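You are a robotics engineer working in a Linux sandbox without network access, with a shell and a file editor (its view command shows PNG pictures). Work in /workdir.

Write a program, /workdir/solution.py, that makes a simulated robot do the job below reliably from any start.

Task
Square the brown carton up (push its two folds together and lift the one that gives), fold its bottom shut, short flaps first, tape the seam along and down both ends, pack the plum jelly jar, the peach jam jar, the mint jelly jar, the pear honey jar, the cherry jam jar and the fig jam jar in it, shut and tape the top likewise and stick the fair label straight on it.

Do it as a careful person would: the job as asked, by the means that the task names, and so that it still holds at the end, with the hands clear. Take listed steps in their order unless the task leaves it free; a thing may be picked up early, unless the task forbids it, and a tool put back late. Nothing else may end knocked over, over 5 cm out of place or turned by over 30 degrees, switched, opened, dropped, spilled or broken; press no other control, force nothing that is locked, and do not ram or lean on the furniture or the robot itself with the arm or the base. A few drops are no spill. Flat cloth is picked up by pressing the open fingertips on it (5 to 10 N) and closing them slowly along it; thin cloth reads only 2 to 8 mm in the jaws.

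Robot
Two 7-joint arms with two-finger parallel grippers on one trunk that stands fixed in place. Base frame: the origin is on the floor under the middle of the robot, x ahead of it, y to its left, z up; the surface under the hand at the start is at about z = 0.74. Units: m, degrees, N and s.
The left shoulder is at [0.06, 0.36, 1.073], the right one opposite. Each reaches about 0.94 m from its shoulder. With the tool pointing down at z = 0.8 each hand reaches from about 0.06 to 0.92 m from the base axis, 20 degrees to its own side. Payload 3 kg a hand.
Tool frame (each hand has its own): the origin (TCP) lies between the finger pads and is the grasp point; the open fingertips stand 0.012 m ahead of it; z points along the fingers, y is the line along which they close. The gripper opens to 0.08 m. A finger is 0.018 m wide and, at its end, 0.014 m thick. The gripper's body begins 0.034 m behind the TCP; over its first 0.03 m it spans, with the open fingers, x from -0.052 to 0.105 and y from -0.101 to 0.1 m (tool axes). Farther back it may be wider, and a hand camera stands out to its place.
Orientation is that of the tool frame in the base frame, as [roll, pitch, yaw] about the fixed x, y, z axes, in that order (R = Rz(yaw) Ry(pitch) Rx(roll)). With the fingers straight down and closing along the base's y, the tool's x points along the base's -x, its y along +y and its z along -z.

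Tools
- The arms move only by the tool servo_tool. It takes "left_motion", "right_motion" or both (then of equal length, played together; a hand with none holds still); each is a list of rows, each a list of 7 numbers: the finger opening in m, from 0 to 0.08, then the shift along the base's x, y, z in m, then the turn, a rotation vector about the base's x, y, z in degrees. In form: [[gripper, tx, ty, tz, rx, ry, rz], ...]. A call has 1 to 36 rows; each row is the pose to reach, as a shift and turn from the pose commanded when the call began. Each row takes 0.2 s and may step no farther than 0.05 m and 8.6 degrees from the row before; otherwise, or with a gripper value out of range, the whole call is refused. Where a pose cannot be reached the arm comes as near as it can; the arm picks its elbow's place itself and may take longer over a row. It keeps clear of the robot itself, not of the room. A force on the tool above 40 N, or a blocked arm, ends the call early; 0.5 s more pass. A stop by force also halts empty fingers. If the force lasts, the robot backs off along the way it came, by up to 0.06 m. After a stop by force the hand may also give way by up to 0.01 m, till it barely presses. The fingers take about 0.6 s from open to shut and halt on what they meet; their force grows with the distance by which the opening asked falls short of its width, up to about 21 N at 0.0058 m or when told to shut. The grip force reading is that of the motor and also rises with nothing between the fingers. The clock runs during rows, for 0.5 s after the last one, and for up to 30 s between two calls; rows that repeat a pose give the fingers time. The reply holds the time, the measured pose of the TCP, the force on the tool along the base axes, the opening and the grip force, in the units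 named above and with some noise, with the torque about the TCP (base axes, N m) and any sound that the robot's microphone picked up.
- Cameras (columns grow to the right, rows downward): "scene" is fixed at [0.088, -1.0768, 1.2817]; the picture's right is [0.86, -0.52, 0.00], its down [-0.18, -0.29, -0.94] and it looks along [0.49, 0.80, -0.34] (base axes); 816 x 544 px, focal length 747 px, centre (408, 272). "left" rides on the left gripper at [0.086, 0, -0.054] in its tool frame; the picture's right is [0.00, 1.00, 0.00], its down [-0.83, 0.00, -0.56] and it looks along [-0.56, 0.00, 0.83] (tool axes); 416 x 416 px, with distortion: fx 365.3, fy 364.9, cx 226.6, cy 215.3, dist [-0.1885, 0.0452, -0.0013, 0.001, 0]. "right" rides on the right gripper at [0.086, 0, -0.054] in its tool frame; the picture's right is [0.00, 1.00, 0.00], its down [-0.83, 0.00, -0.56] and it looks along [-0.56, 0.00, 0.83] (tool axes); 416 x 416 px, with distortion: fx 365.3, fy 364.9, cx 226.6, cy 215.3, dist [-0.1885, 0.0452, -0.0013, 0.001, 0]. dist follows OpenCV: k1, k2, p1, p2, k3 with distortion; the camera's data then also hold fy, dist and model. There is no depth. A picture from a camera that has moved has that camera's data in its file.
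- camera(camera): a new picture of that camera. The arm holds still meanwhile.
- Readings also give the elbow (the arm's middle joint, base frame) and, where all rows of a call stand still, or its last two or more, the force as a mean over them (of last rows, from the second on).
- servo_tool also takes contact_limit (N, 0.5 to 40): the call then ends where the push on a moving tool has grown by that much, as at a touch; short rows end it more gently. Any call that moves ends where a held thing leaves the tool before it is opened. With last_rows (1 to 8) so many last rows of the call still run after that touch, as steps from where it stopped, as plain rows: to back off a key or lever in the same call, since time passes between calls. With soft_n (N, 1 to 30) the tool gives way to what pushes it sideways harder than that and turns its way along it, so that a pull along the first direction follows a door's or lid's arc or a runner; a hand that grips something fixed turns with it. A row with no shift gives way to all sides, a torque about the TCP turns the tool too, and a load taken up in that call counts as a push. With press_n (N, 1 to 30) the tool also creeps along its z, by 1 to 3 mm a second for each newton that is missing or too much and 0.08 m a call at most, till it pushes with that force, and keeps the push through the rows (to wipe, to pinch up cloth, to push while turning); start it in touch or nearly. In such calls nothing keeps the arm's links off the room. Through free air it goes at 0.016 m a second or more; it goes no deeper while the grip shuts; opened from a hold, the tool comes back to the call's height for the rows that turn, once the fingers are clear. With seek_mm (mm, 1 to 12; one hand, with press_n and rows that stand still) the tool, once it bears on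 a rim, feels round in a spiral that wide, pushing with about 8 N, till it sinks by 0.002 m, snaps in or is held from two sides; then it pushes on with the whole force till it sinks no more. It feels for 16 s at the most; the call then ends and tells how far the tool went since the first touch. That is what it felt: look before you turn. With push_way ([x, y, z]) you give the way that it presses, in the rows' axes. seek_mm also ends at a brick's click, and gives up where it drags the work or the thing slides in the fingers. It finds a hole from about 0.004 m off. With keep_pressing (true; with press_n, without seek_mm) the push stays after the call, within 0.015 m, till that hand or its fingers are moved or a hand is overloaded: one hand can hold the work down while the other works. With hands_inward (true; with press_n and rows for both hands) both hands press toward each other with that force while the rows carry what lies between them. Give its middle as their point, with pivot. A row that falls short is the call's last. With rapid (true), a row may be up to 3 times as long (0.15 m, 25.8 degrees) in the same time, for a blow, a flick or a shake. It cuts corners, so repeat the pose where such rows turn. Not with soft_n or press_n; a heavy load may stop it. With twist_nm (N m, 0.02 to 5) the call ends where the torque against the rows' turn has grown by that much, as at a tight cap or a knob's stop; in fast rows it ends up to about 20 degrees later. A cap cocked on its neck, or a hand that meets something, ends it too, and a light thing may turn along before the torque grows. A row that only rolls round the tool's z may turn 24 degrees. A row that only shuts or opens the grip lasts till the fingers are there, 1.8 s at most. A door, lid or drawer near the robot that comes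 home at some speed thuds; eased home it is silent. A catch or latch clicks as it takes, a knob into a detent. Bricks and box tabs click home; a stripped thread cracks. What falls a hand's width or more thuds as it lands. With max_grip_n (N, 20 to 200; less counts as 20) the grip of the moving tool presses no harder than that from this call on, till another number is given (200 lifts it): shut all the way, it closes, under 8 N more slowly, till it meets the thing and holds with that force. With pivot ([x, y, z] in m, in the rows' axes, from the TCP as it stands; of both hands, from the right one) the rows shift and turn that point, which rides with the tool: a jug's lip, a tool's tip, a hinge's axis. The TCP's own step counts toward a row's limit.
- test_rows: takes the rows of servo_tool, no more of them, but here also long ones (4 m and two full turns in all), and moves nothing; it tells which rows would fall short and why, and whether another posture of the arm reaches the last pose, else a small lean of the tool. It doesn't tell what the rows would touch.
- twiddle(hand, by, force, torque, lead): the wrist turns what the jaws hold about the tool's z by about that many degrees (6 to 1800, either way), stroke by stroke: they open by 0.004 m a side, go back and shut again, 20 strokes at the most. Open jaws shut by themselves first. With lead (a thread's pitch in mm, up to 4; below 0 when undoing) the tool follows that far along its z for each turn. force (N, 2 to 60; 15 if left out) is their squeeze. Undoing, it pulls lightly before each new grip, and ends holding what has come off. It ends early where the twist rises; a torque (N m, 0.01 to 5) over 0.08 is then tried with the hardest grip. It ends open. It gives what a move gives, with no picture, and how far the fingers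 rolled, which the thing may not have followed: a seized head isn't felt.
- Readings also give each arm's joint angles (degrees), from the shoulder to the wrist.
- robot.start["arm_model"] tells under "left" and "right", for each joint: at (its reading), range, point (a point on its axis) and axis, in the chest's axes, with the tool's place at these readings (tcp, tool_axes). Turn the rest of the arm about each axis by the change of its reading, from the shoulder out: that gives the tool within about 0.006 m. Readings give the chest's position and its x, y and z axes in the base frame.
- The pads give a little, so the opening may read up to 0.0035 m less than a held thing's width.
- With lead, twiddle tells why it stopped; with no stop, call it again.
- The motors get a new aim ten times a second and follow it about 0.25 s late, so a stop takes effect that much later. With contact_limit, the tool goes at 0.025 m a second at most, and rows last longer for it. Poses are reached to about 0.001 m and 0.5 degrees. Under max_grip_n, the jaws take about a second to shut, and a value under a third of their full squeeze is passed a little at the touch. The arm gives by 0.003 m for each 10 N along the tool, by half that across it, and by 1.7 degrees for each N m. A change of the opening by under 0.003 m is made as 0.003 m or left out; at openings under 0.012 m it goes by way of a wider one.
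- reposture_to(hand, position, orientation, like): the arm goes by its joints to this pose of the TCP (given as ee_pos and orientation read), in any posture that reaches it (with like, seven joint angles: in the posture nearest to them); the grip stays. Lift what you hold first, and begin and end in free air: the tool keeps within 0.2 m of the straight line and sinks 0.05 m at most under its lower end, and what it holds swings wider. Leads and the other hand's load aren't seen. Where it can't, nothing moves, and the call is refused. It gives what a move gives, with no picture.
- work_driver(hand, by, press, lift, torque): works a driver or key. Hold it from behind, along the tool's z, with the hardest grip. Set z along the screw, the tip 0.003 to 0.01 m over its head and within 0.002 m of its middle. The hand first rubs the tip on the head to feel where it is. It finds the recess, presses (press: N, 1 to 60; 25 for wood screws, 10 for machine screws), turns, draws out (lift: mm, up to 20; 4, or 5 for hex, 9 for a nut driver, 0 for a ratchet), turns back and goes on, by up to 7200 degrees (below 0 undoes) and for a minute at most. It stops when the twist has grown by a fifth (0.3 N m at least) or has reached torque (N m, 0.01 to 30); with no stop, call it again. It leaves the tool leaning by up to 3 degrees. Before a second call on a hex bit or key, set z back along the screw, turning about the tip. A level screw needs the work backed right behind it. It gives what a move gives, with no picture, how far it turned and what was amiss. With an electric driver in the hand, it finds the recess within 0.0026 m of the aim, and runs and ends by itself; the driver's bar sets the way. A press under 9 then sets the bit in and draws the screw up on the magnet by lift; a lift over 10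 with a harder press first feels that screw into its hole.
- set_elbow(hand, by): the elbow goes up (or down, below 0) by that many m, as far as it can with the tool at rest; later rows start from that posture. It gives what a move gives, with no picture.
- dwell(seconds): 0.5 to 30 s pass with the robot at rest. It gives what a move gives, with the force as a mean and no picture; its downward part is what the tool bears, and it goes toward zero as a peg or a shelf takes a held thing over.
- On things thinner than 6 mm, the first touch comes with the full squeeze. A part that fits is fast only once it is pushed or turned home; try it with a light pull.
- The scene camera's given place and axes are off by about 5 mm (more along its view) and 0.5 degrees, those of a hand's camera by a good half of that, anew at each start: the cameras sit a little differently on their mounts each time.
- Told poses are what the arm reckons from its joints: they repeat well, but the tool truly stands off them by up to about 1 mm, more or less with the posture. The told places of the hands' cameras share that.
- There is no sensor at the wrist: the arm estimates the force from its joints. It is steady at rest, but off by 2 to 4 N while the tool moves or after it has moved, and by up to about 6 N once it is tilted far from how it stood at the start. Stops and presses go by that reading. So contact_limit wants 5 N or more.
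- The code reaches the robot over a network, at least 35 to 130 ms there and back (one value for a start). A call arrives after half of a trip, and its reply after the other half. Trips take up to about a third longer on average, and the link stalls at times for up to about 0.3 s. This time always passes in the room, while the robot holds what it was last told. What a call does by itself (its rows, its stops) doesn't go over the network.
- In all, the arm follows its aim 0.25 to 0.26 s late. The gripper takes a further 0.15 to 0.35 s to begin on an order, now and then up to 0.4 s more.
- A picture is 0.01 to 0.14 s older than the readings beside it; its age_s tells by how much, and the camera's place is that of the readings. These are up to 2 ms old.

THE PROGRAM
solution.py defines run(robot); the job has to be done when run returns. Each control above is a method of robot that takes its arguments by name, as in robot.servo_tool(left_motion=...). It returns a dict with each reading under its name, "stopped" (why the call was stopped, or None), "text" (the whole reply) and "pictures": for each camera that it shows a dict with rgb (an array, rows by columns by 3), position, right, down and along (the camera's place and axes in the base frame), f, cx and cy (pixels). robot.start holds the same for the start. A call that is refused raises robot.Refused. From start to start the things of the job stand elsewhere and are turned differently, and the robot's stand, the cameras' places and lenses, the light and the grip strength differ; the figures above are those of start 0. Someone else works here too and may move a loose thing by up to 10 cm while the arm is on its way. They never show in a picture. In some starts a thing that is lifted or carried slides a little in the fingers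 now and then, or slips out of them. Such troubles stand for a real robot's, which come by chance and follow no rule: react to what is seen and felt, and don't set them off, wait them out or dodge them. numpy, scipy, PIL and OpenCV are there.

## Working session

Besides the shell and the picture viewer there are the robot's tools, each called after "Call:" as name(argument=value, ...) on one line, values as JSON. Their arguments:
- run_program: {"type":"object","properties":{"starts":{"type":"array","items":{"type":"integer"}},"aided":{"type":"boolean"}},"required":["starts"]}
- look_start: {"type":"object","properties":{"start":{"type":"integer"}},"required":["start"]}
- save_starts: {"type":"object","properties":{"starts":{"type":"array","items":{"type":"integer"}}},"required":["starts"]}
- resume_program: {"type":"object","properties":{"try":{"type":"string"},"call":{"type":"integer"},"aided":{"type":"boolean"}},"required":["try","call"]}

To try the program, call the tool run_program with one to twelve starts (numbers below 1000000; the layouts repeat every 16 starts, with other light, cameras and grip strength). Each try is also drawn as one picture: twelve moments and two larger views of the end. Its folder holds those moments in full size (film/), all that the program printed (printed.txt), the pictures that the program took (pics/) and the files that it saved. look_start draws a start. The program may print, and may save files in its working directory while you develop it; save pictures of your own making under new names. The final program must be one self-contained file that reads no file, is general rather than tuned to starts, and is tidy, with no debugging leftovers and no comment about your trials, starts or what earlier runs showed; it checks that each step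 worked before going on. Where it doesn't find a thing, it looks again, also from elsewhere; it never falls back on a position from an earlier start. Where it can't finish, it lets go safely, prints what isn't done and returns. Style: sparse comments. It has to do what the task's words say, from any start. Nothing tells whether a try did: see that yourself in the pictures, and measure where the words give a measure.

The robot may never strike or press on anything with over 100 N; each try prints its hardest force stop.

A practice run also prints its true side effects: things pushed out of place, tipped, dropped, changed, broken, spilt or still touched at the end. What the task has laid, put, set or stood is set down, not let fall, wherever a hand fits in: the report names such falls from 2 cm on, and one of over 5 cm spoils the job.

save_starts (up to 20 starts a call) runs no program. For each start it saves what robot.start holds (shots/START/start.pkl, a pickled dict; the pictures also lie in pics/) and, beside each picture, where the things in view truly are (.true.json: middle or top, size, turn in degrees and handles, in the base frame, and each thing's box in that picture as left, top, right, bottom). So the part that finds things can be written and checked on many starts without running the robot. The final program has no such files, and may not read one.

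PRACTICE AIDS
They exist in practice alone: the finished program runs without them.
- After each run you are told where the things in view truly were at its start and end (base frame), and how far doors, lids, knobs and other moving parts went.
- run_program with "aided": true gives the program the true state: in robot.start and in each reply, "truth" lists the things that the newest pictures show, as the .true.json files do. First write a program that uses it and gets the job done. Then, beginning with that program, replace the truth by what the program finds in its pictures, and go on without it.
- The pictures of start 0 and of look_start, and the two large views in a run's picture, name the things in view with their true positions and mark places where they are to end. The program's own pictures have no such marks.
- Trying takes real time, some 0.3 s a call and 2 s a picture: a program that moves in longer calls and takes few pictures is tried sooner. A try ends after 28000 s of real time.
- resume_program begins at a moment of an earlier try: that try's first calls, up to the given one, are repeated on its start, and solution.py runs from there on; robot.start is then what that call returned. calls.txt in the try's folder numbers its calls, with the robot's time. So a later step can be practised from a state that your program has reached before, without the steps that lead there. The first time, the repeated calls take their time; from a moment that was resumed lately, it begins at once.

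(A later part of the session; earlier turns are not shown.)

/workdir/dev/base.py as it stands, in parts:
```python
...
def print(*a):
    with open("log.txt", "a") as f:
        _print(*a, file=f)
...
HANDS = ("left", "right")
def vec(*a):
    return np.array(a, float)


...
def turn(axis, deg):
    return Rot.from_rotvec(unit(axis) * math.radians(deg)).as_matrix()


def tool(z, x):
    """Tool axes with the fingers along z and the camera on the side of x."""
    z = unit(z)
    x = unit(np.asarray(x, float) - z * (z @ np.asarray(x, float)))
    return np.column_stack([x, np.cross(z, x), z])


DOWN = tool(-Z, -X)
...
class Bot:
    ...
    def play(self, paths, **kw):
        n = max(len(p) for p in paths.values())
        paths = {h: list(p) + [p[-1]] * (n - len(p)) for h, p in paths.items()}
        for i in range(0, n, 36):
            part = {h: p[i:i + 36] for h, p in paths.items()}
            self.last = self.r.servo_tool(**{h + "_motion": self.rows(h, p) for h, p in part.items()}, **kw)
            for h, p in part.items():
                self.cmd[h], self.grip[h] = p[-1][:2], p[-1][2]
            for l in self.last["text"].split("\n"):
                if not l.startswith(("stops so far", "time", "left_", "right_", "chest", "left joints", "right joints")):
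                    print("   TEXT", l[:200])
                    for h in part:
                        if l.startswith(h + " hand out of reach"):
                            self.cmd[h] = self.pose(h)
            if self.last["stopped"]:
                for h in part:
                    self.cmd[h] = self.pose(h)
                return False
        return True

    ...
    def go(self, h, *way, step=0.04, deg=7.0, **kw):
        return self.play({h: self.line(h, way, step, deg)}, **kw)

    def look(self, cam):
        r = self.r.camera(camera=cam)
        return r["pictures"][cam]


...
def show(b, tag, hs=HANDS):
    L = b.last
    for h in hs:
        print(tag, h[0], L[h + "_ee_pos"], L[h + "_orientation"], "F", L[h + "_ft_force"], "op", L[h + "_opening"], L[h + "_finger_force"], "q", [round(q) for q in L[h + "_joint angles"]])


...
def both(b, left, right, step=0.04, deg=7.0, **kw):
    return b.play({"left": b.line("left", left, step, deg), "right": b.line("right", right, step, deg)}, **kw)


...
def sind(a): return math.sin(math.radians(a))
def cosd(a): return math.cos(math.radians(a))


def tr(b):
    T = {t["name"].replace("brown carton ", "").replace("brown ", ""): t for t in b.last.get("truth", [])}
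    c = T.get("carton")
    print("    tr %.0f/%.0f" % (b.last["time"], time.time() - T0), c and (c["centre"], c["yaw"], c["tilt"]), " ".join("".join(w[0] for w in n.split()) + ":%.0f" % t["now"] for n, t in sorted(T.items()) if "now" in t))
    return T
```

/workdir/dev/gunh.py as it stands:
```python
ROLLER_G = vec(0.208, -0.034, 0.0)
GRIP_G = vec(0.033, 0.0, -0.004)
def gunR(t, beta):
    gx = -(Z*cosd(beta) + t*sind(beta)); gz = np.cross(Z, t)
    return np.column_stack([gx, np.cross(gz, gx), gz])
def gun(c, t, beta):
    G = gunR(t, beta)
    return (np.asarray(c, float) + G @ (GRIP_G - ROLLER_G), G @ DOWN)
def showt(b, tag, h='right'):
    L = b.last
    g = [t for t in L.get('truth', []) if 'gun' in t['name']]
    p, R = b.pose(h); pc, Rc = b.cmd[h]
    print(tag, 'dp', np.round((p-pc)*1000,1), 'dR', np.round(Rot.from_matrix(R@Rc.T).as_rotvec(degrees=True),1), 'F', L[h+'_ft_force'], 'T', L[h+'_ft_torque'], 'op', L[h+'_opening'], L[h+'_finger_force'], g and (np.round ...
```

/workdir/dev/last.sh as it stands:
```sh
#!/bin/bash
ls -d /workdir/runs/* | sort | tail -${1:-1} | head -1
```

View /workdir/v/m.png

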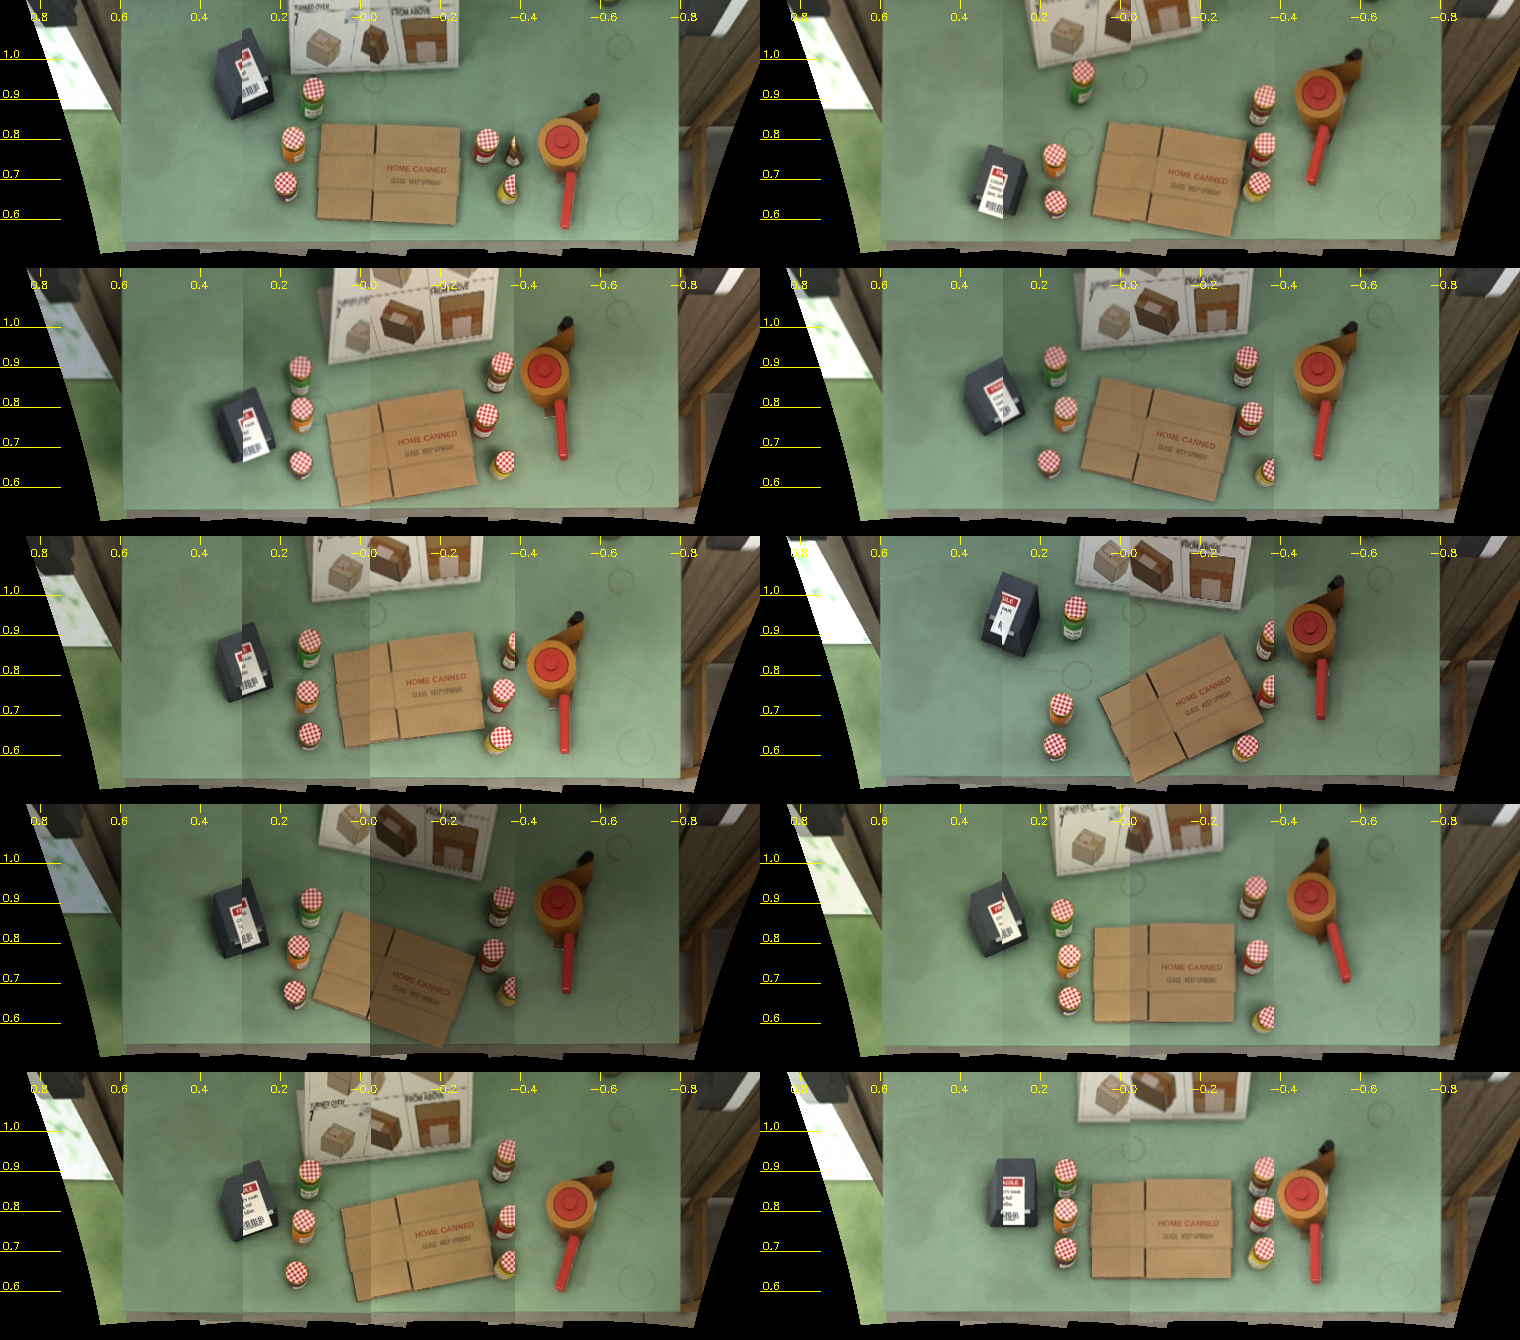

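```bash
cd /workdir
sed -n '/^def tr(b)/,/^def run/p' runs/010_start0/solution.py | tail -12; sed -n '/^def tr(b)/,$p' runs/009_start0/solution.py | tail -32; cut -c1-170 runs/009_start0/log.txt | head -30
```

```text
def tr(b):
    T = {t["name"].replace("brown carton ", "").replace("brown ", ""): t for t in b.last.get("truth", [])}
    c = T.get("carton")
    print("    tr %.0f/%.0f" % (b.last["time"], time.time() - T0), c and (c["centre"], c["yaw"], c["tilt"]), " ".join("".join(w[0] for w in n.split()) + ":%.0f" % t["now"] for n, t in sorted(T.items()) if "now" in t))
    return T
def hand(s,lean): return tool(vec(0,s*math.sin(math.radians(lean)),-math.cos(math.radians(lean))),-s*Y)
def at(E,R,g=None): return (E-R@vec(0.009,0,0.012),R,g)
def run(robot):
    c = T.get("carton")
    print("    tr %.0f/%.0f" % (b.last["time"], time.time() - T0), c and (c["centre"], c["yaw"], c["tilt"]), " ".join("".join(w[0] for w in n.split()) + ":%.0f" % t["now"] for n, t in sorted(T.items()) if "now" in t))
    return T
def hand(s,lean): return tool(vec(0,s*math.sin(math.radians(lean)),-math.cos(math.radians(lean))),-s*Y)
def at(E,R,g=None): return (E-R@vec(0.009,0,0.012),R,g)
def drag(b,goal):
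    c=tr(b)['carton']; yaw=c['yaw']+90
    m=np.array(c['centre'])+turn(Z,yaw)@vec(0,-0.0725,0); m[2]=0.785
    b.go('right', (m, turn(Z,yaw)@DOWN,0.08))
    b.cmd['right']=b.pose('right')
    b.go('right',(m-0.0235*Z,),step=0.01); show(b,'press',['right'])
    p=b.cmd['right'][0]
    b.go('right',(vec(goal[0],goal[1],p[2]),DOWN),step=0.02); show(b,'drag',['right'])
    b.go('right',(vec(goal[0],goal[1],0.79),DOWN))
    return tr(b)
def run(robot):
    b = Bot(robot)
    T=drag(b,(0.635,-0.092))
    c=np.array(T['carton']['centre'])
    yl=c[1]+0.105; yr=c[1]-0.25; x=c[0]
    RL,RR=hand(1,-6),hand(-1,-12)
    EL,ER=vec(x,yl,0.7425),vec(x,yr,0.746)
    both(b,[at(EL+vec(0,0.01,0.15),RL,0.04)],[at(ER+vec(0,-0.01,0.15),RR,0.04)])
    both(b,[at(EL+0.005*Y,RL)],[at(ER-0.005*Y,RR)],step=0.02)
    show(b,'down'); print(b.cmd['left'][0],b.cmd['right'][0])
    both(b,[at(EL-0.004*Y,RL)],[at(ER+0.004*Y,RR)],step=0.003); show(b,'in'); tr(b)
    ER=ER+vec(0,0.0003,0.012)
    both(b,[at(EL-0.004*Y,RL)],[at(ER+0.004*Y,RR)],step=0.003); show(b,'up'); tr(b)
    for k in range(3,8):
        ok=both(b,[at(EL-0.0025*k*Y,RL)],[at(ER+0.0025*k*Y,RR)],step=0.003); show(b,'k%d'%k); T=tr(b)
        if not ok or T['left wall']['now']>4: break
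    truth(b)
    tr 0/0 ([0.719, 0.002, 0.742], -93.0, 0) bbf:0 bw:178 lbf:0 lw:2 rbf:-0 rw:2
press r [0.7156, -0.0706, 0.7646] [-179.8, 0.0, 177.1] F [-3.1, 0.1, 7.4] op 0.0798 0.1 q [19, 54, 6, 82, -8, 44, 31]
drag r [0.6371, -0.0913, 0.7647] [180.0, 0.4, 180.0] F [5.0, 0.6, 5.7] op 0.0798 0.0 q [18, 42, 7, 106, -9, 32, 31]
    tr 7/8 ([0.64, -0.017, 0.742], -90.0, 0) bbf:0 btf:0 bw:178 fbf:0 ftf:0 lw:2 rw:2
   TEXT stops so far: 1, the hardest at 40 N
   TEXT stopped in row 8 (right hand): the force on the tool passed its limit at 40 N (the readings are from after the stop); the commanded pose is now the measured one
down l [0.6402, 0.1033, 0.7624] [180.0, -5.8, -89.9] F [0.1, -0.3, 0.9] op 0.0399 0.1 q [23, 42, 0, 108, 11, 29, 104]
down r [0.6419, -0.283, 0.7653] [179.7, -11.6, 90.0] F [0.3, -1.2, 0.4] op 0.0399 0.2 q [7, 36, 0, 117, 26, 27, 74]
[0.6402 0.1033 0.7624] [ 0.6419 -0.283   0.7653]
   TEXT stops so far: 1, the hardest at 40 N
in l [0.6405, 0.0971, 0.7551] [180.0, -5.7, -89.9] F [-1.4, 7.1, 4.2] op 0.0401 0.0 q [24, 43, 0, 106, 11, 29, 105]
in r [0.6401, -0.2783, 0.7562] [179.9, -12.1, 89.9] F [0.2, -5.6, 0.7] op 0.0399 0.0 q [7, 38, 0, 117, 27, 27, 73]
    tr 14/14 ([0.64, -0.018, 0.742], -90.0, 0) bw:178 lbf:0 ltf:0 lw:2 rbf:-0 rtf:-0 rw:2
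   TEXT stops so far: 1, the hardest at 40 N
up l [0.6405, 0.0971, 0.7551] [180.0, -5.7, -89.9] F [-1.0, 7.1, 3.9] op 0.0401 0.3 q [24, 43, 0, 106, 11, 29, 105]
up r [0.6399, -0.2779, 0.7673] [179.9, -12.0, 89.8] F [0.6, -6.8, -2.4] op 0.0399 0.1 q [7, 36, 0, 117, 26, 28, 74]
    tr 16/17 ([0.64, -0.018, 0.744], -90.0, 1) bw:178 lbf:0 ltf:0 lw:2 rbf:-0 rtf:-0 rw:2
   TEXT stops so far: 1, the hardest at 40 N
k3 l [0.6409, 0.0969, 0.7551] [-180.0, -5.6, -89.8] F [-1.3, 13.9, 4.8] op 0.0401 0.1 q [24, 43, 0, 106, 11, 29, 105]
k3 r [0.6403, -0.2776, 0.7681] [179.9, -11.9, 89.7] F [0.1, -14.4, -1.3] op 0.0399 0.1 q [7, 36, 0, 117, 26, 28, 74]
    tr 16/19 ([0.641, -0.018, 0.742], -90.0, 0) bw:174 lbf:0 ltf:0 lw:6 rbf:-0 rtf:-0 rw:6
    TR ([0.641, -0.018, 0.742], -90.0, 0) {'bw': 174.3, 'lbf': 0.0, 'ltf': 0.0, 'lw': 5.7, 'rbf': -0.0, 'rtf': -0.0, 'rw': 5.7}
```

```bash
cd /workdir; python - <<'EOF'
s=open('dev/base.py').read()
s=s.replace('''                if not l.startswith(("stops so far", "time",''','''                if not l.startswith(("stops so far", "stops so", "time",''')
open('dev/base.py','w').write(s)
EOF
cat > dev/steps.py <<'EOF'
TABLE = 0.74
SIDE = {"left": 1, "right": -1}
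TIP = vec(0.009, 0, 0.012)
def at(E, R, g=None, tip=TIP): return (np.asarray(E, float) - R @ tip, R, g)
def lean_out(s, a): return tool(vec(0, -s * sind(a), -cosd(a)), -s * Y)
def things(b):
    T = {}
    for cam in ("left", "right", "scene"):
        for t in b.r.camera(camera=cam).get("truth", []): T[t["name"].replace("brown carton ", "").replace("brown ", "")] = t
    return T
def trs(b, cam='scene'):
    r = b.r.camera(camera=cam)
    T = {t["name"].replace("brown carton ", "").replace("brown ", ""): t for t in r.get("truth", [])}
    c = T.get("carton"); i = T.get("inside")
    print("    TR", c and (c["centre"], c["yaw"], c["tilt"]), i and (i['top'], i['yaw']), " ".join("".join(w[0] for w in n.split()) + ":%.1f" % t["now"] for n, t in sorted(T.items()) if "now" in t))
    return T
def park(b):
    J = [vec(*t["centre"]) for t in b.r.start["truth"] if "jar" in t["name"]]
    todo = {h: sorted([j for j in J if (j[1] > -0.1) == (h == "left")], key=lambda j: j[0]) for h in HANDS}
    spots = {"left": [(0.76, 0.52), (0.68, 0.52), (0.60, 0.52)], "right": [(0.745, -0.72), (0.67, -0.72), (0.595, -0.72)]}
    for k in range(3):
        P = {}
        for h in HANDS:
            j = todo[h][k]; rest = todo[h][k + 1:]
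            def clear(a):
                d = turn(Z, a) @ Y
                return min([np.linalg.norm((j + s * 0.044 * d - o)[:2]) for s in (1, -1) for o in rest] + [0.05]) - abs(a) * 1e-5
            a = max((0, 30, -30, 60, -60, 90, -90), key=clear)
            far = np.linalg.norm(j[:2] - vec(0.06, 0.36 * SIDE[h]))
            tilt = float(np.clip((far - 0.76) * 220, 0, 28))
            P[h] = (vec(j[0], j[1], 0.794), turn(Z, a) @ turn(Y, -tilt) @ DOWN, vec(*spots[h][k], 0.7945), turn(Y, -tilt) @ DOWN)
        def run(f, **kw): return both(b, f(*P["left"]), f(*P["right"]), **kw)
        run(lambda p, R, q, S: [(p + 0.07 * Z, R, 0.074)], step=0.05, deg=8.5)
        run(lambda p, R, q, S: [(p,)], step=0.025)
        run(lambda p, R, q, S: [(p, R, 0.0)]); show(b, 'jar')
        run(lambda p, R, q, S: [(p + 0.1 * Z,), (q + 0.1 * Z, S), (q + 0.02 * Z,)], step=0.05, deg=8.5); show(b, 'carried')
        run(lambda p, R, q, S: [(q,)], step=0.01)
        run(lambda p, R, q, S: [(q, S, 0.074)])
        run(lambda p, R, q, S: [(q + 0.08 * Z,)])
def drag(b, c, goal):
    yaw = c['yaw'] + 90
    m = np.array(c['centre']) + turn(Z, yaw) @ vec(0, -0.0725, 0); m[2] = 0.785
    b.go('right', (m + 0.08 * Z, turn(Z, yaw) @ DOWN, 0.08), (m,))
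    b.go('right', (m - 0.0235 * Z,), step=0.01)
    b.go('right', (vec(goal[0], goal[1] - 0.0725, 0.7615), DOWN), step=0.015)
    b.go('right', (vec(goal[0], goal[1] - 0.0725, 0.80), DOWN))
def open_folds(b, c):
    RL, RR = lean_out(1, 6), lean_out(-1, 12)
    EL, ER = vec(c[0], c[1] + 0.105, 0.7425), vec(c[0], c[1] - 0.25, 0.746)
    both(b, [at(EL + vec(0, 0.01, 0.1), RL, 0.04)], [at(ER + vec(0, -0.01, 0.1), RR, 0.04)])
    both(b, [at(EL + 0.005 * Y, RL)], [at(ER - 0.005 * Y, RR)], step=0.02)
    both(b, [at(EL - 0.005 * Y, RL)], [at(ER + 0.005 * Y, RR)], step=0.003); show(b, 'in'); tr(b)
    def arc(a): return ER + 0.0075 * Y + 0.145 * vec(0, cosd(1) - cosd(a), sind(a) - sind(1))
    for a, l in ((6, 6), (12, 6), (20, 10), (30, 20), (40, 28), (50, 36), (60, 44)):
        both(b, [at(EL - 0.0075 * Y + 0.00004 * l * Z, lean_out(1, l))], [at(arc(a), RR)], step=0.006, deg=4); show(b, 'a%d' % a); tr(b)
    b.go('right', *[at(arc(a) - 0.0004 * (60 - a) * Y, RR) for a in (50, 40, 30, 20)], step=0.015)
    both(b, [at(EL + vec(0, 0.02, 0.01), lean_out(1, 44)), at(EL + vec(0, 0.04, 0.15), lean_out(1, 20))], [at(arc(20) - 0.03 * Y, RR)])
def wall_tip(c, a):
    e, m = vec(0, -cosd(a), sind(a)), vec(0, -sind(a), -cosd(a))
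    d = -e if a > 78 else vec(0, sind(12), -cosd(12))
    return vec(c[0], c[1] - 0.105, 0.7435) + 0.145 * e + 0.0035 * m + 0.015 * d
def press_flap(b, c):
    R = turn(Y, -45) @ DOWN
    E = vec(c[0] - 0.0455 - 0.074 + 0.008, c[1] - 0.03, 0.7435)
    b.go('left', at(E + vec(-0.06, 0.15, 0.15), turn(Y, -20) @ DOWN, 0.07), at(E + vec(-0.04, 0, 0.04), R), at(E + vec(0, 0, 0.004), R))
    b.go('left', at(E - 0.009 * Z, R), step=0.004); show(b, 'press', ['left'])
def push_over(b, c, a0, a1):
    RR = lean_out(-1, 12)
    b.go('right', at(wall_tip(c, a0) - 0.01 * Y, RR))
    for a in list(range(int(a0) + 15, int(a1) - 5, 15)) + [a1]:
        b.go('right', *[at(wall_tip(c, k), RR) for k in (a - 10, a - 5, a)]); show(b, 'o%d' % a); tr(b)
    b.go('right', *[at(wall_tip(c, k), RR) for k in np.arange(a1, a1 - 56, -5)]); tr(b)
EOF
cat > dev/e1.py <<'EOF'
def run(robot):
    b = Bot(robot)
    c=[t for t in robot.start['truth'] if t['name']=='brown carton'][0]
    park(b)
    b.go('left',(vec(0.58,0.3,1.0),DOWN))
    drag(b,c,(0.695,-0.02))
    T=trs(b); c=T['carton']['centre']
    open_folds(b,c)
    T=trs(b); c=T['carton']['centre']
    press_flap(b,c); b.look('left')
    push_over(b,c,T['left wall']['now'],118); trs(b); b.look('left')
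EOF
cat > dev/mk.sh <<'EOF'
cd /workdir; cat dev/base.py dev/gunh.py dev/steps.py dev/e1.py > solution.py; python -m py_compile solution.py
EOF
chmod +x dev/mk.sh; dev/mk.sh
```

```text
(no output)
```

Call:
run_program(starts=[0], aided=true)

```text
start 0: the program ran to its end; ended at 91 s after 54 calls; force stops 1, the hardest at 40 N; side effects: none; picture: runs/015_start0/film.png
truly, at the start (base frame, m): brown carton middle [0.719, 0.002, 0.742], turned -93.0 degrees; plum jelly jar middle [0.672, 0.185, 0.772], turned -42.0 degrees; brown carton inside top [0.679, 0.004, 0.816], turned -93.0 degrees; peach jam jar middle [0.768, 0.168, 0.772], turned -33.0 degrees; mint jelly jar middle [0.875, 0.124, 0.772], turned -79.0 degrees; pear honey jar middle [0.666, -0.368, 0.772], turned -82.0 degrees; cherry jam jar middle [0.765, -0.307, 0.772], turned -82.0 degrees; fig jam jar middle [0.758, -0.384, 0.772], turned -98.0 degrees; fair label middle [0.89, 0.277, 0.815], turned -66.0 degrees; brown carton right bottom flap middle [0.632, -0.171, 0.744], turned to -0.0 degrees (shut 90.0, open 0.0); brown carton back bottom flap middle [0.63, -0.139, 0.751], turned to 0.0 degrees (shut 90.0, open 0.0); brown carton left bottom flap middle [0.642, 0.039, 0.748], turned to 0.0 degrees (shut 90.0, open 0.0); brown carton right wall middle [0.711, -0.175, 0.744], turned to 2.0 degrees (shut 90.0, open 0.0); brown carton left wall middle [0.72, 0.035, 0.748], turned to 2.0 degrees (shut 90.0, open 0.0); brown carton back wall middle [0.712, -0.142, 0.751], turned to 178.0 degrees (shut 90.0, open 0.0); label feeder middle [0.92, 0.29, 0.777], turned -66.0 degrees
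truly, at the end (base frame, m): plum jelly jar middle [0.76, 0.519, 0.772], turned -42.0 degrees; brown carton inside top [0.681, 0.043, 0.816], turned -87.0 degrees; pear honey jar middle [0.746, -0.72, 0.772], turned -82.0 degrees; cherry jam jar middle [0.596, -0.72, 0.772], turned -83.0 degrees; fig jam jar middle [0.67, -0.72, 0.772], turned -158.0 degrees; fair label middle [0.89, 0.277, 0.815], turned -66.0 degrees; brown carton back bottom flap middle [0.644, -0.096, 0.794], turned to -0.2 degrees (shut 90.0, open 0.0); brown carton front bottom flap middle [0.638, 0.041, 0.742], turned to 1.1 degrees (shut 90.0, open 0.0); brown carton right bottom flap middle [0.65, -0.133, 0.765], turned to -0.6 degrees (shut 90.0, open 0.0); brown carton right wall middle [0.728, -0.129, 0.766], turned to 19.3 degrees (shut 90.0, open 0.0); brown carton back wall middle [0.727, -0.092, 0.794], turned to 160.7 degrees (shut 90.0, open 0.0); brown carton left bottom flap middle [0.64, 0.079, 0.77], turned to -1.1 degrees (shut 90.0, open 0.0); brown carton right top flap middle [0.807, -0.126, 0.766], turned to -0.1 degrees (shut 90.0, open 0.0); brown carton back top flap middle [0.809, -0.088, 0.793], turned to 0.1 degrees (shut 90.0, open 0.0); brown carton left wall middle [0.719, 0.082, 0.769], turned to 19.3 degrees (shut 90.0, open 0.0); brown carton left top flap middle [0.797, 0.085, 0.769], turned to 0.1 degrees (shut 90.0, open 0.0)
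truly, parts that move: brown carton right bottom flap turns from 90 (shut) to 0 (open) degrees: -0 at the start, -5.9 to -0 on the way, -0.6 at the end; brown carton back bottom flap turns from 90 (shut) to 0 (open) degrees: 0 at the start, -0.2 to 10.6 on the way, -0.2 at the end; brown carton left bottom flap turns from 90 (shut) to 0 (open) degrees: 0 at the start, -1.1 to 0.8 on the way, -1.1 at the end; brown carton right wall turns from 90 (shut) to 0 (open) degrees: 2 at the start, 2 to 64.9 on the way, 19.3 at the end; brown carton left wall turns from 90 (shut) to 0 (open) degrees: 2 at the start, 2 to 64.9 on the way, 19.3 at the end; brown carton back wall turns from 90 (shut) to 0 (open) degrees: 178 at the start, 115.1 to 178 on the way, 160.7 at the end; brown carton front bottom flap turns from 90 (shut) to 0 (open) degrees: 0 at the start, -0.1 to 1.7 on the way, 1.1 at the end; brown carton left top flap turns from 90 (shut) to 0 (open) degrees: 0 at the start, 0 to 0.1 on the way, 0.1 at the end
```

```bash
cd /workdir; d=$(dev/last.sh); cut -c1-200 $d/log.txt; cut -c1-40 $d/calls.txt | tr '\n' ';' | sed 's/servo_tool/s/g; s/ s / /g'
```

```text
jar l [0.6722, 0.1848, 0.7939] [-179.9, 0.0, 180.0] F [-0.1, 1.6, 1.6] op 0.0519 20.6 q [12, 39, 4, 107, -4, 35, 18]
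jar r [0.6654, -0.3681, 0.7935] [180.0, 0.0, 180.0] F [0.3, -0.8, 0.1] op 0.0514 20.7 q [-1, 35, 1, 114, -1, 31, 0]
carried l [0.7598, 0.5205, 0.8147] [180.0, 0.0, 180.0] F [0.8, 1.5, 0.6] op 0.0519 20.7 q [-12, 48, -1, 84, 1, 47, -14]
carried r [0.7454, -0.7205, 0.8146] [-179.9, 0.1, 180.0] F [-0.6, -0.2, -2.5] op 0.0514 20.7 q [-26, 61, -3, 61, 4, 58, -29]
jar l [0.768, 0.1678, 0.7941] [-179.9, 0.0, 180.0] F [0.0, 1.6, 1.4] op 0.051 20.9 q [14, 54, 2, 78, -2, 48, 16]
jar r [0.7576, -0.3844, 0.7938] [-179.9, 0.1, -119.8] F [-0.7, -0.2, 0.1] op 0.0521 20.7 q [-10, 48, 9, 90, -10, 43, -57]
carried l [0.6802, 0.5199, 0.8145] [-179.9, 0.0, 180.0] F [1.5, 1.1, -0.8] op 0.051 20.7 q [-12, 37, -2, 106, 3, 37, -16]
carried r [0.6692, -0.72, 0.8144] [-179.8, 0.1, -179.8] F [-0.2, -0.6, -2.5] op 0.0521 20.6 q [-27, 47, -4, 88, 4, 46, -33]
jar l [0.8746, 0.1236, 0.7945] [-179.8, 19.5, -179.9] F [2.2, -0.1, 0.4] op 0.051 21.3 q [18, 73, -3, 48, -4, 41, 21]
jar r [0.7648, -0.3071, 0.7937] [-180.0, -0.2, -179.9] F [0.0, 0.1, -0.4] op 0.0514 21.4 q [4, 49, 0, 87, 0, 44, 4]
carried l [0.5997, 0.5194, 0.8142] [-180.0, 19.5, 180.0] F [1.4, -0.7, -1.2] op 0.051 21.3 q [-28, 27, 13, 135, 15, 0, -33]
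carried r [0.5946, -0.7198, 0.8143] [-179.9, 0.2, 179.8] F [-0.4, -0.3, -2.9] op 0.0514 20.4 q [-28, 37, -6, 105, 6, 37, -38]
    TR ([0.702, -0.013, 0.742], -91.0, 0) ([0.662, -0.012, 0.816], -91.0) bbf:0.0 btf:0.0 bw:178.0 fbf:0.0 ftf:0.0 lw:2.0 rw:2.0
in l [0.7025, 0.1017, 0.7532] [180.0, -5.7, -89.8] F [-0.3, 9.2, 1.4] op 0.0399 0.1 q [17, 51, 4, 92, 4, 36, 108]
in r [0.7022, -0.2736, 0.7564] [-179.9, -11.5, 90.0] F [0.4, -10.2, -1.0] op 0.0395 0.0 q [11, 45, -5, 102, 27, 35, 75]
    tr 57/74 ([0.7, -0.013, 0.742], -90.0, 0) bw:178 lbf:0 ltf:0 lw:2 rbf:0 rtf:-0 rw:2
a6 l [0.703, 0.1012, 0.7534] [179.9, -5.5, -89.8] F [0.2, 14.0, 0.0] op 0.0399 0.8 q [18, 51, 4, 91, 3, 36, 108]
a6 r [0.7029, -0.2731, 0.7693] [-180.0, -11.4, 89.9] F [0.0, -14.3, -1.5] op 0.0395 0.1 q [12, 43, -6, 102, 26, 36, 76]
    tr 58/77 ([0.7, -0.013, 0.742], -90.0, 0) bw:174 lbf:0 ltf:0 lw:6 rbf:0 rtf:-0 rw:6
a12 l [0.7031, 0.1014, 0.7537] [179.9, -5.5, -89.8] F [0.0, 14.4, 0.1] op 0.0399 0.3 q [18, 51, 4, 91, 3, 36, 108]
a12 r [0.7031, -0.2703, 0.7848] [-180.0, -11.4, 89.9] F [1.5, -13.3, -1.1] op 0.0395 0.0 q [12, 42, -6, 103, 26, 37, 77]
    tr 59/80 ([0.7, -0.013, 0.742], -90.0, 0) bw:168 lbf:0 ltf:0 lw:12 rbf:0 rtf:-0 rw:12
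a20 l [0.7036, 0.1019, 0.754] [180.0, -9.5, -89.8] F [-1.3, 15.2, 1.2] op 0.0399 0.0 q [14, 51, 7, 92, 6, 34, 104]
a20 r [0.7031, -0.2645, 0.8049] [-180.0, -11.4, 89.9] F [1.2, -14.3, 0.6] op 0.0395 0.2 q [13, 39, -7, 104, 25, 38, 78]
    tr 60/85 ([0.7, -0.014, 0.742], -90.0, 0) bw:159 lbf:0 ltf:0 lw:21 rbf:0 rtf:-0 rw:21
a30 l [0.7042, 0.1036, 0.7549] [180.0, -19.5, -89.8] F [0.0, 13.6, 4.7] op 0.0403 0.6 q [5, 52, 16, 94, 13, 31, 94]
a30 r [0.7031, -0.2529, 0.8291] [179.9, -11.6, 89.9] F [0.0, -11.4, 3.1] op 0.0395 0.1 q [14, 37, -7, 104, 25, 40, 80]
    tr 62/89 ([0.7, -0.014, 0.744], -90.0, 1) bw:148 lbf:0 ltf:0 lw:32 rbf:-0 rtf:-0 rw:32
a40 l [0.7046, 0.1047, 0.7551] [-179.9, -27.7, -90.0] F [-0.9, 13.4, 10.2] op 0.0401 0.2 q [-2, 53, 23, 95, 18, 29, 86]
a40 r [0.7032, -0.2375, 0.8497] [-180.0, -11.6, 89.9] F [0.0, -9.7, 3.4] op 0.0395 0.1 q [16, 35, -7, 104, 24, 42, 82]
    tr 64/93 ([0.701, -0.014, 0.745], -90.0, 2) bw:137 lbf:0 ltf:0 lw:43 rbf:-0 rtf:-0 rw:43
a50 l [0.705, 0.1057, 0.7553] [-179.9, -35.5, -90.0] F [-1.1, 13.9, 13.1] op 0.0401 0.4 q [-9, 56, 30, 96, 22, 29, 78]
a50 r [0.7032, -0.2175, 0.8682] [179.9, -11.7, 89.9] F [0.2, -7.5, 3.2] op 0.0395 0.1 q [17, 33, -7, 103, 23, 44, 85]
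    tr 65/98 ([0.701, -0.013, 0.745], -90.0, 2) bw:126 lbf:0 ltf:0 lw:54 rbf:-0 rtf:-0 rw:54
a60 l [0.7054, 0.1064, 0.7552] [-179.9, -43.9, -90.1] F [-1.8, 14.2, 16.4] op 0.0405 0.5 q [-16, 60, 37, 95, 26, 30, 71]
a60 r [0.7023, -0.1962, 0.8819] [179.9, -11.8, 89.9] F [1.3, -6.1, 2.4] op 0.0395 0.0 q [19, 32, -7, 103, 22, 45, 87]
    tr 67/102 ([0.701, -0.013, 0.746], -90.0, 3) bw:115 lbf:0 ltf:0 lw:65 rbf:-0 rtf:-0 rw:65
    TR ([0.701, -0.015, 0.742], -90.0, 0) ([0.661, -0.014, 0.816], -90.0) bbf:0.0 btf:0.0 bw:159.6 ltf:0.0 lw:20.4 rbf:0.0 rw:20.4
press l [0.5877, -0.0455, 0.7583] [180.0, 45.4, -179.9] F [-1.5, 4.8, 23.3] op 0.0701 0.0 q [-12, 70, 58, 110, -130, 65, 116]
o35 l [0.5879, -0.0453, 0.7583] [-180.0, 45.5, -179.6] F [-1.3, 4.7, 22.6] op 0.0701 0.1 q [-11, 70, 58, 110, -130, 65, 116]
o35 r [0.7021, -0.2536, 0.822] [179.7, -11.6, 89.5] F [0.8, -9.4, 1.5] op 0.0397 0.7 q [14, 37, -7, 104, 25, 39, 80]
    tr 80/123 None bbf:3 btf:0 bw:147 fbf:-0 lbf:1 rbf:-1 rtf:-0 rw:33
o50 l [0.5886, -0.0431, 0.7611] [-178.2, 46.6, -178.2] F [-4.1, 13.2, 27.5] op 0.0706 1.0 q [-12, 70, 58, 110, -132, 65, 118]
o50 r [0.703, -0.2346, 0.8485] [179.6, -11.3, 90.2] F [4.9, -21.9, -2.6] op 0.038 0.1 q [16, 35, -8, 104, 24, 42, 82]
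    tr 82/126 None bbf:11 btf:0 bw:140 fbf:2 lbf:0 rbf:-6 rtf:-0 rw:40
   TEXT stopped in row 3 (left hand): the force on the tool passed its limit at 40 N (the readings are from after the stop); the commanded pose is now the measured one
o65 l [0.5843, -0.0445, 0.7562] [-178.0, 46.3, -178.2] F [0.6, -2.1, 2.9] op 0.0695 0.1 q [-12, 70, 58, 110, -132, 65, 119]
o65 r [0.7027, -0.2143, 0.8594] [180.0, -11.8, 90.8] F [0.3, -0.4, -0.5] op 0.0395 0.1 q [17, 34, -7, 103, 23, 43, 84]
    tr 83/128 None bbf:-0 btf:0 bw:161 fbf:1 lbf:-1 rbf:-1 rtf:-0 rw:19
o80 l [0.5844, -0.0446, 0.7561] [-178.1, 46.2, -178.3] F [0.6, -0.2, 2.8] op 0.0699 0.0 q [-12, 70, 58, 110, -132, 65, 119]
o80 r [0.701, -0.1586, 0.8808] [180.0, -11.7, 89.8] F [0.6, -1.1, -1.0] op 0.0395 0.1 q [22, 34, -7, 101, 22, 45, 91]
    tr 84/130 None bbf:-0 btf:0 bw:161 fbf:1 lbf:-1 rbf:-1 rtf:-0 rw:19
o95 l [0.5844, -0.0447, 0.7561] [-178.1, 46.2, -178.3] F [0.0, -0.2, 3.1] op 0.0701 0.2 q [-12, 70, 58, 110, -132, 65, 119]
o95 r [0.7011, -0.1245, 0.8827] [-179.9, -11.7, 89.8] F [0.2, -0.7, -0.7] op 0.0395 0.0 q [24, 35, -7, 98, 21, 45, 94]
    tr 85/132 None bbf:-0 btf:0 bw:161 fbf:1 lbf:-1 rbf:-1 rtf:-0 rw:19
o110 l [0.5844, -0.0447, 0.7561] [-178.1, 46.2, -178.3] F [0.3, 0.0, 2.7] op 0.0701 0.3 q [-12, 70, 58, 110, -132, 65, 119]
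o110 r [0.7009, -0.091, 0.8765] [180.0, -11.7, 89.8] F [0.1, -1.1, 0.3] op 0.0395 0.0 q [26, 37, -6, 96, 21, 45, 97]
    tr 86/134 None bbf:-0 btf:0 bw:161 fbf:1 lbf:-1 rbf:-1 rtf:-0 rw:19
o118 l [0.5844, -0.0447, 0.7561] [-178.1, 46.2, -178.3] F [0.4, 0.2, 2.9] op 0.0701 0.8 q [-12, 70, 58, 110, -132, 65, 119]
o118 r [0.7013, -0.0736, 0.8697] [-180.0, -11.7, 89.9] F [1.1, -1.9, 0.6] op 0.0395 0.1 q [27, 39, -6, 94, 21, 45, 99]
    tr 88/136 None bbf:-0 btf:0 bw:161 fbf:1 lbf:-1 rbf:-1 rtf:-0 rw:19
    tr 91/140 None bbf:-0 btf:0 bw:161 fbf:1 lbf:-1 rbf:-1 rtf:-0 rw:19
    TR None ([0.681, 0.043, 0.816], -87.0) bbf:-0.2 btf:0.1 bw:160.7 fbf:1.1 ftf:1.1 lbf:-1.1 lw:19.3 rbf:-0.6 rtf:-0.1 rw:19.3
1 1.8 s;2 3.0 s;3 4.7 s;4 7.7 s;5 9.0 s;6 10.2 s;7 11.2 s;8 13.7 s;9 15.1 s;10 17.0 s;11 20.2 s;12 21.4 s;13 22.7 s;14 23.7 s;15 26.9 s;16 28.9 s;17 30.6 s;18 34.2 s;19 35.4 s;20 36.6 s;21 37.8 s;22 40.6 s;23 45.0 s;24 46.3 s;25 47.3 s;26 48.3 s;27 48.4 camera;28 52.6 s;29 55.1 s;30 56.6 s;31 57.8 s;32 59.0 s;33 60.4 s;34 62.0 s;35 63.7 s;36 65.3 s;37 66.9 s;38 69.1 s;39 70.9 s;40 71.0 camera;41 76.7 s;42 78.1 s;43 78.2 camera;44 79.1 s;45 80.3 s;46 81.5 s;47 82.7 s;48 84.0 s;49 85.2 s;50 86.4 s;51 87.6 s;52 90.7 s;53 90.8 camera;54 90.9 camera;
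```

View /workdir/runs/015_start0/film.png

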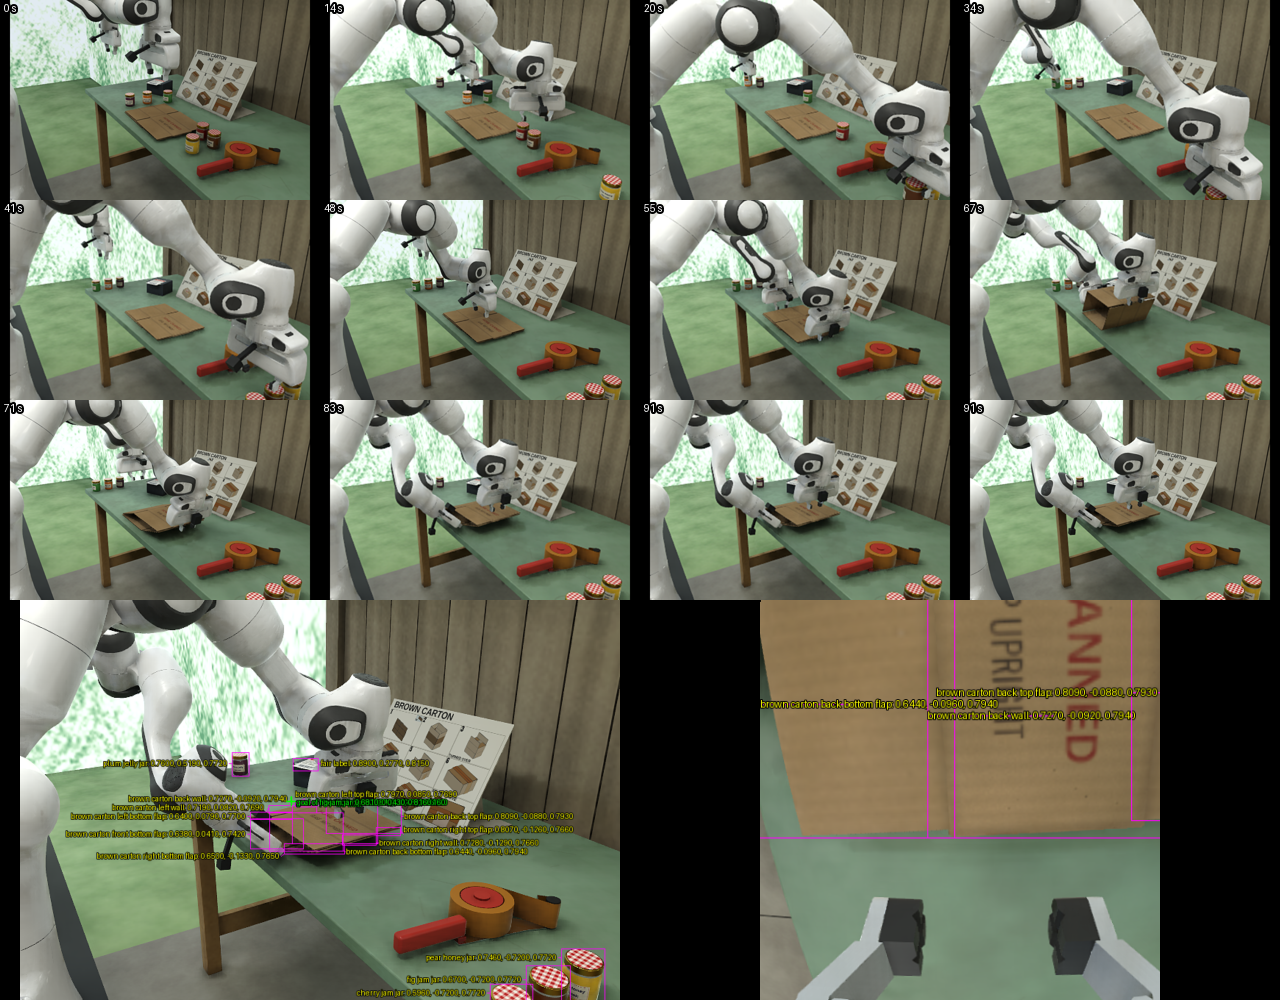

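```bash
cd /workdir; python - <<'EOF'
s=open('dev/steps.py').read()
s=s.replace("R = turn(Y, -45) @ DOWN\n    E = vec(c[0] - 0.0455 - 0.074 + 0.008","R = turn(Y, -58) @ DOWN\n    E = vec(c[0] - 0.0455 - 0.074 + 0.007")
s=s.replace("at(E + vec(-0.04, 0, 0.04), R), at(E + vec(0, 0, 0.004), R))","at(E + vec(-0.04, 0, 0.03), R), at(E + vec(0, 0, 0.005), R))")
s=s.replace("b.go('left', at(E - 0.009 * Z, R), step=0.004)","b.go('left', at(E - 0.007 * Z, R), step=0.004)")
s=s.replace("""    for a in list(range(int(a0) + 15, int(a1) - 5, 15)) + [a1]:
        b.go('right', *[at(wall_tip(c, k), RR) for k in (a - 10, a - 5, a)]); show(b, 'o%d' % a); tr(b)
    b.go('right', *[at(wall_tip(c, k), RR) for k in np.arange(a1, a1 - 56, -5)]); tr(b)""","""    for a in list(range(int(a0) + 15, int(a1) - 5, 15)) + [a1]:
        ok = b.go('right', *[at(wall_tip(c, k), RR) for k in (a - 10, a - 5, a)]); show(b, 'o%d' % a); tr(b)
        if not ok: return
    if hold: b.last = b.r.dwell(seconds=hold); show(b, 'held')
    b.go('right', *[at(wall_tip(c, k), RR) for k in np.arange(a1, max(a0 - 5, a1 - 80), -5)]); tr(b)""").replace("def push_over(b, c, a0, a1):","def push_over(b, c, a0, a1, hold=0):")
open('dev/steps.py','w').write(s)
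EOF
cat > dev/e1.py <<'EOF'
def run(robot):
    b = Bot(robot)
    b.last=robot.dwell(seconds=0.5); b=Bot(robot) if 'left_ee_pos' in robot.start else b
    c=[0.701, -0.015]
    press_flap(b,c); b.look('left')
    push_over(b,c,20,90); T=trs(b)
    push_over(b,c,T['right wall']['now'],120); T=trs(b); b.look('left')
    push_over(b,c,T['right wall']['now'],120,5); T=trs(b); b.look('left')
EOF
sed -i '/b.last=robot.dwell(seconds=0.5); b=Bot/d' dev/e1.py; dev/mk.sh
```

```text
(no output)
```

Call:
resume_program(try="015_start0", call=39, aided=true)

```text
start 0: the program ran to its end; ended at 118 s after 30 calls; force stops 0; side effects: fair carton front bottom is still touched; picture: runs/016_start0/film.png
truly, at the start (base frame, m): brown carton middle [0.719, 0.002, 0.742], turned -93.0 degrees; plum jelly jar middle [0.672, 0.185, 0.772], turned -42.0 degrees; brown carton inside top [0.679, 0.004, 0.816], turned -93.0 degrees; peach jam jar middle [0.768, 0.168, 0.772], turned -33.0 degrees; mint jelly jar middle [0.875, 0.124, 0.772], turned -79.0 degrees; pear honey jar middle [0.666, -0.368, 0.772], turned -82.0 degrees; cherry jam jar middle [0.765, -0.307, 0.772], turned -82.0 degrees; fig jam jar middle [0.758, -0.384, 0.772], turned -98.0 degrees; fair label middle [0.89, 0.277, 0.815], turned -66.0 degrees; brown carton right bottom flap middle [0.632, -0.171, 0.744], turned to -0.0 degrees (shut 90.0, open 0.0); brown carton back bottom flap middle [0.63, -0.139, 0.751], turned to 0.0 degrees (shut 90.0, open 0.0); brown carton left bottom flap middle [0.642, 0.039, 0.748], turned to 0.0 degrees (shut 90.0, open 0.0); brown carton right wall middle [0.711, -0.175, 0.744], turned to 2.0 degrees (shut 90.0, open 0.0); brown carton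 left wall middle [0.72, 0.035, 0.748], turned to 2.0 degrees (shut 90.0, open 0.0); brown carton back wall middle [0.712, -0.142, 0.751], turned to 178.0 degrees (shut 90.0, open 0.0); label feeder middle [0.92, 0.29, 0.777], turned -66.0 degrees
truly, at the end (base frame, m): brown carton middle [0.701, -0.013, 0.742], turned -90.0 degrees; plum jelly jar middle [0.76, 0.519, 0.772], turned -42.0 degrees; brown carton inside top [0.661, -0.013, 0.816], turned -90.0 degrees; peach jam jar middle [0.681, 0.52, 0.772], turned -33.0 degrees; pear honey jar middle [0.746, -0.72, 0.772], turned -82.0 degrees; cherry jam jar middle [0.596, -0.72, 0.772], turned -83.0 degrees; fig jam jar middle [0.67, -0.72, 0.772], turned -158.0 degrees; fair label middle [0.89, 0.277, 0.815], turned -66.0 degrees; brown carton front bottom flap middle [0.618, -0.013, 0.742], turned to -0.0 degrees (shut 90.0, open 0.0); brown carton right wall middle [0.702, -0.145, 0.811], turned to 69.5 degrees (shut 90.0, open 0.0); brown carton right bottom flap middle [0.623, -0.145, 0.811], turned to -0.0 degrees (shut 90.0, open 0.0); brown carton right top flap middle [0.78, -0.144, 0.811], turned to -0.0 degrees (shut 90.0, open 0.0); brown carton back bottom flap middle [0.618, -0.064, 0.881], turned to 0.0 degrees (shut 90.0, open 0.0); brown carton left bottom flap middle [0.621, 0.068, 0.812], turned to 0.0 degrees (shut 90.0, open 0.0); brown carton back wall middle [0.701, -0.063, 0.881], turned to 110.5 degrees (shut 90.0, open 0.0); brown carton left wall middle [0.7, 0.069, 0.812], turned to 69.5 degrees (shut 90.0, open 0.0)
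truly, parts that move: brown carton right bottom flap turns from 90 (shut) to 0 (open) degrees: -0 at the start, -0 to -0 on the way, -0 at the end; brown carton back bottom flap turns from 90 (shut) to 0 (open) degrees: 0 at the start, 0 to 0 on the way, 0 at the end; brown carton left bottom flap turns from 90 (shut) to 0 (open) degrees: 0 at the start, 0 to 0 on the way, 0 at the end; brown carton right wall turns from 90 (shut) to 0 (open) degrees: 2 at the start, 2 to 119.3 on the way, 69.5 at the end; brown carton left wall turns from 90 (shut) to 0 (open) degrees: 2 at the start, 2 to 91 on the way, 69.5 at the end; brown carton back wall turns from 90 (shut) to 0 (open) degrees: 178 at the start, 60.7 to 178 on the way, 110.5 at the end; brown carton front bottom flap turns from 90 (shut) to 0 (open) degrees: 0 at the start, 0 to 0.2 on the way, -0 at the end; brown carton left top flap turns from 90 (shut) to 0 (open) degrees: 0 at the start, 0 to 0 on the way, 0 at the end
```

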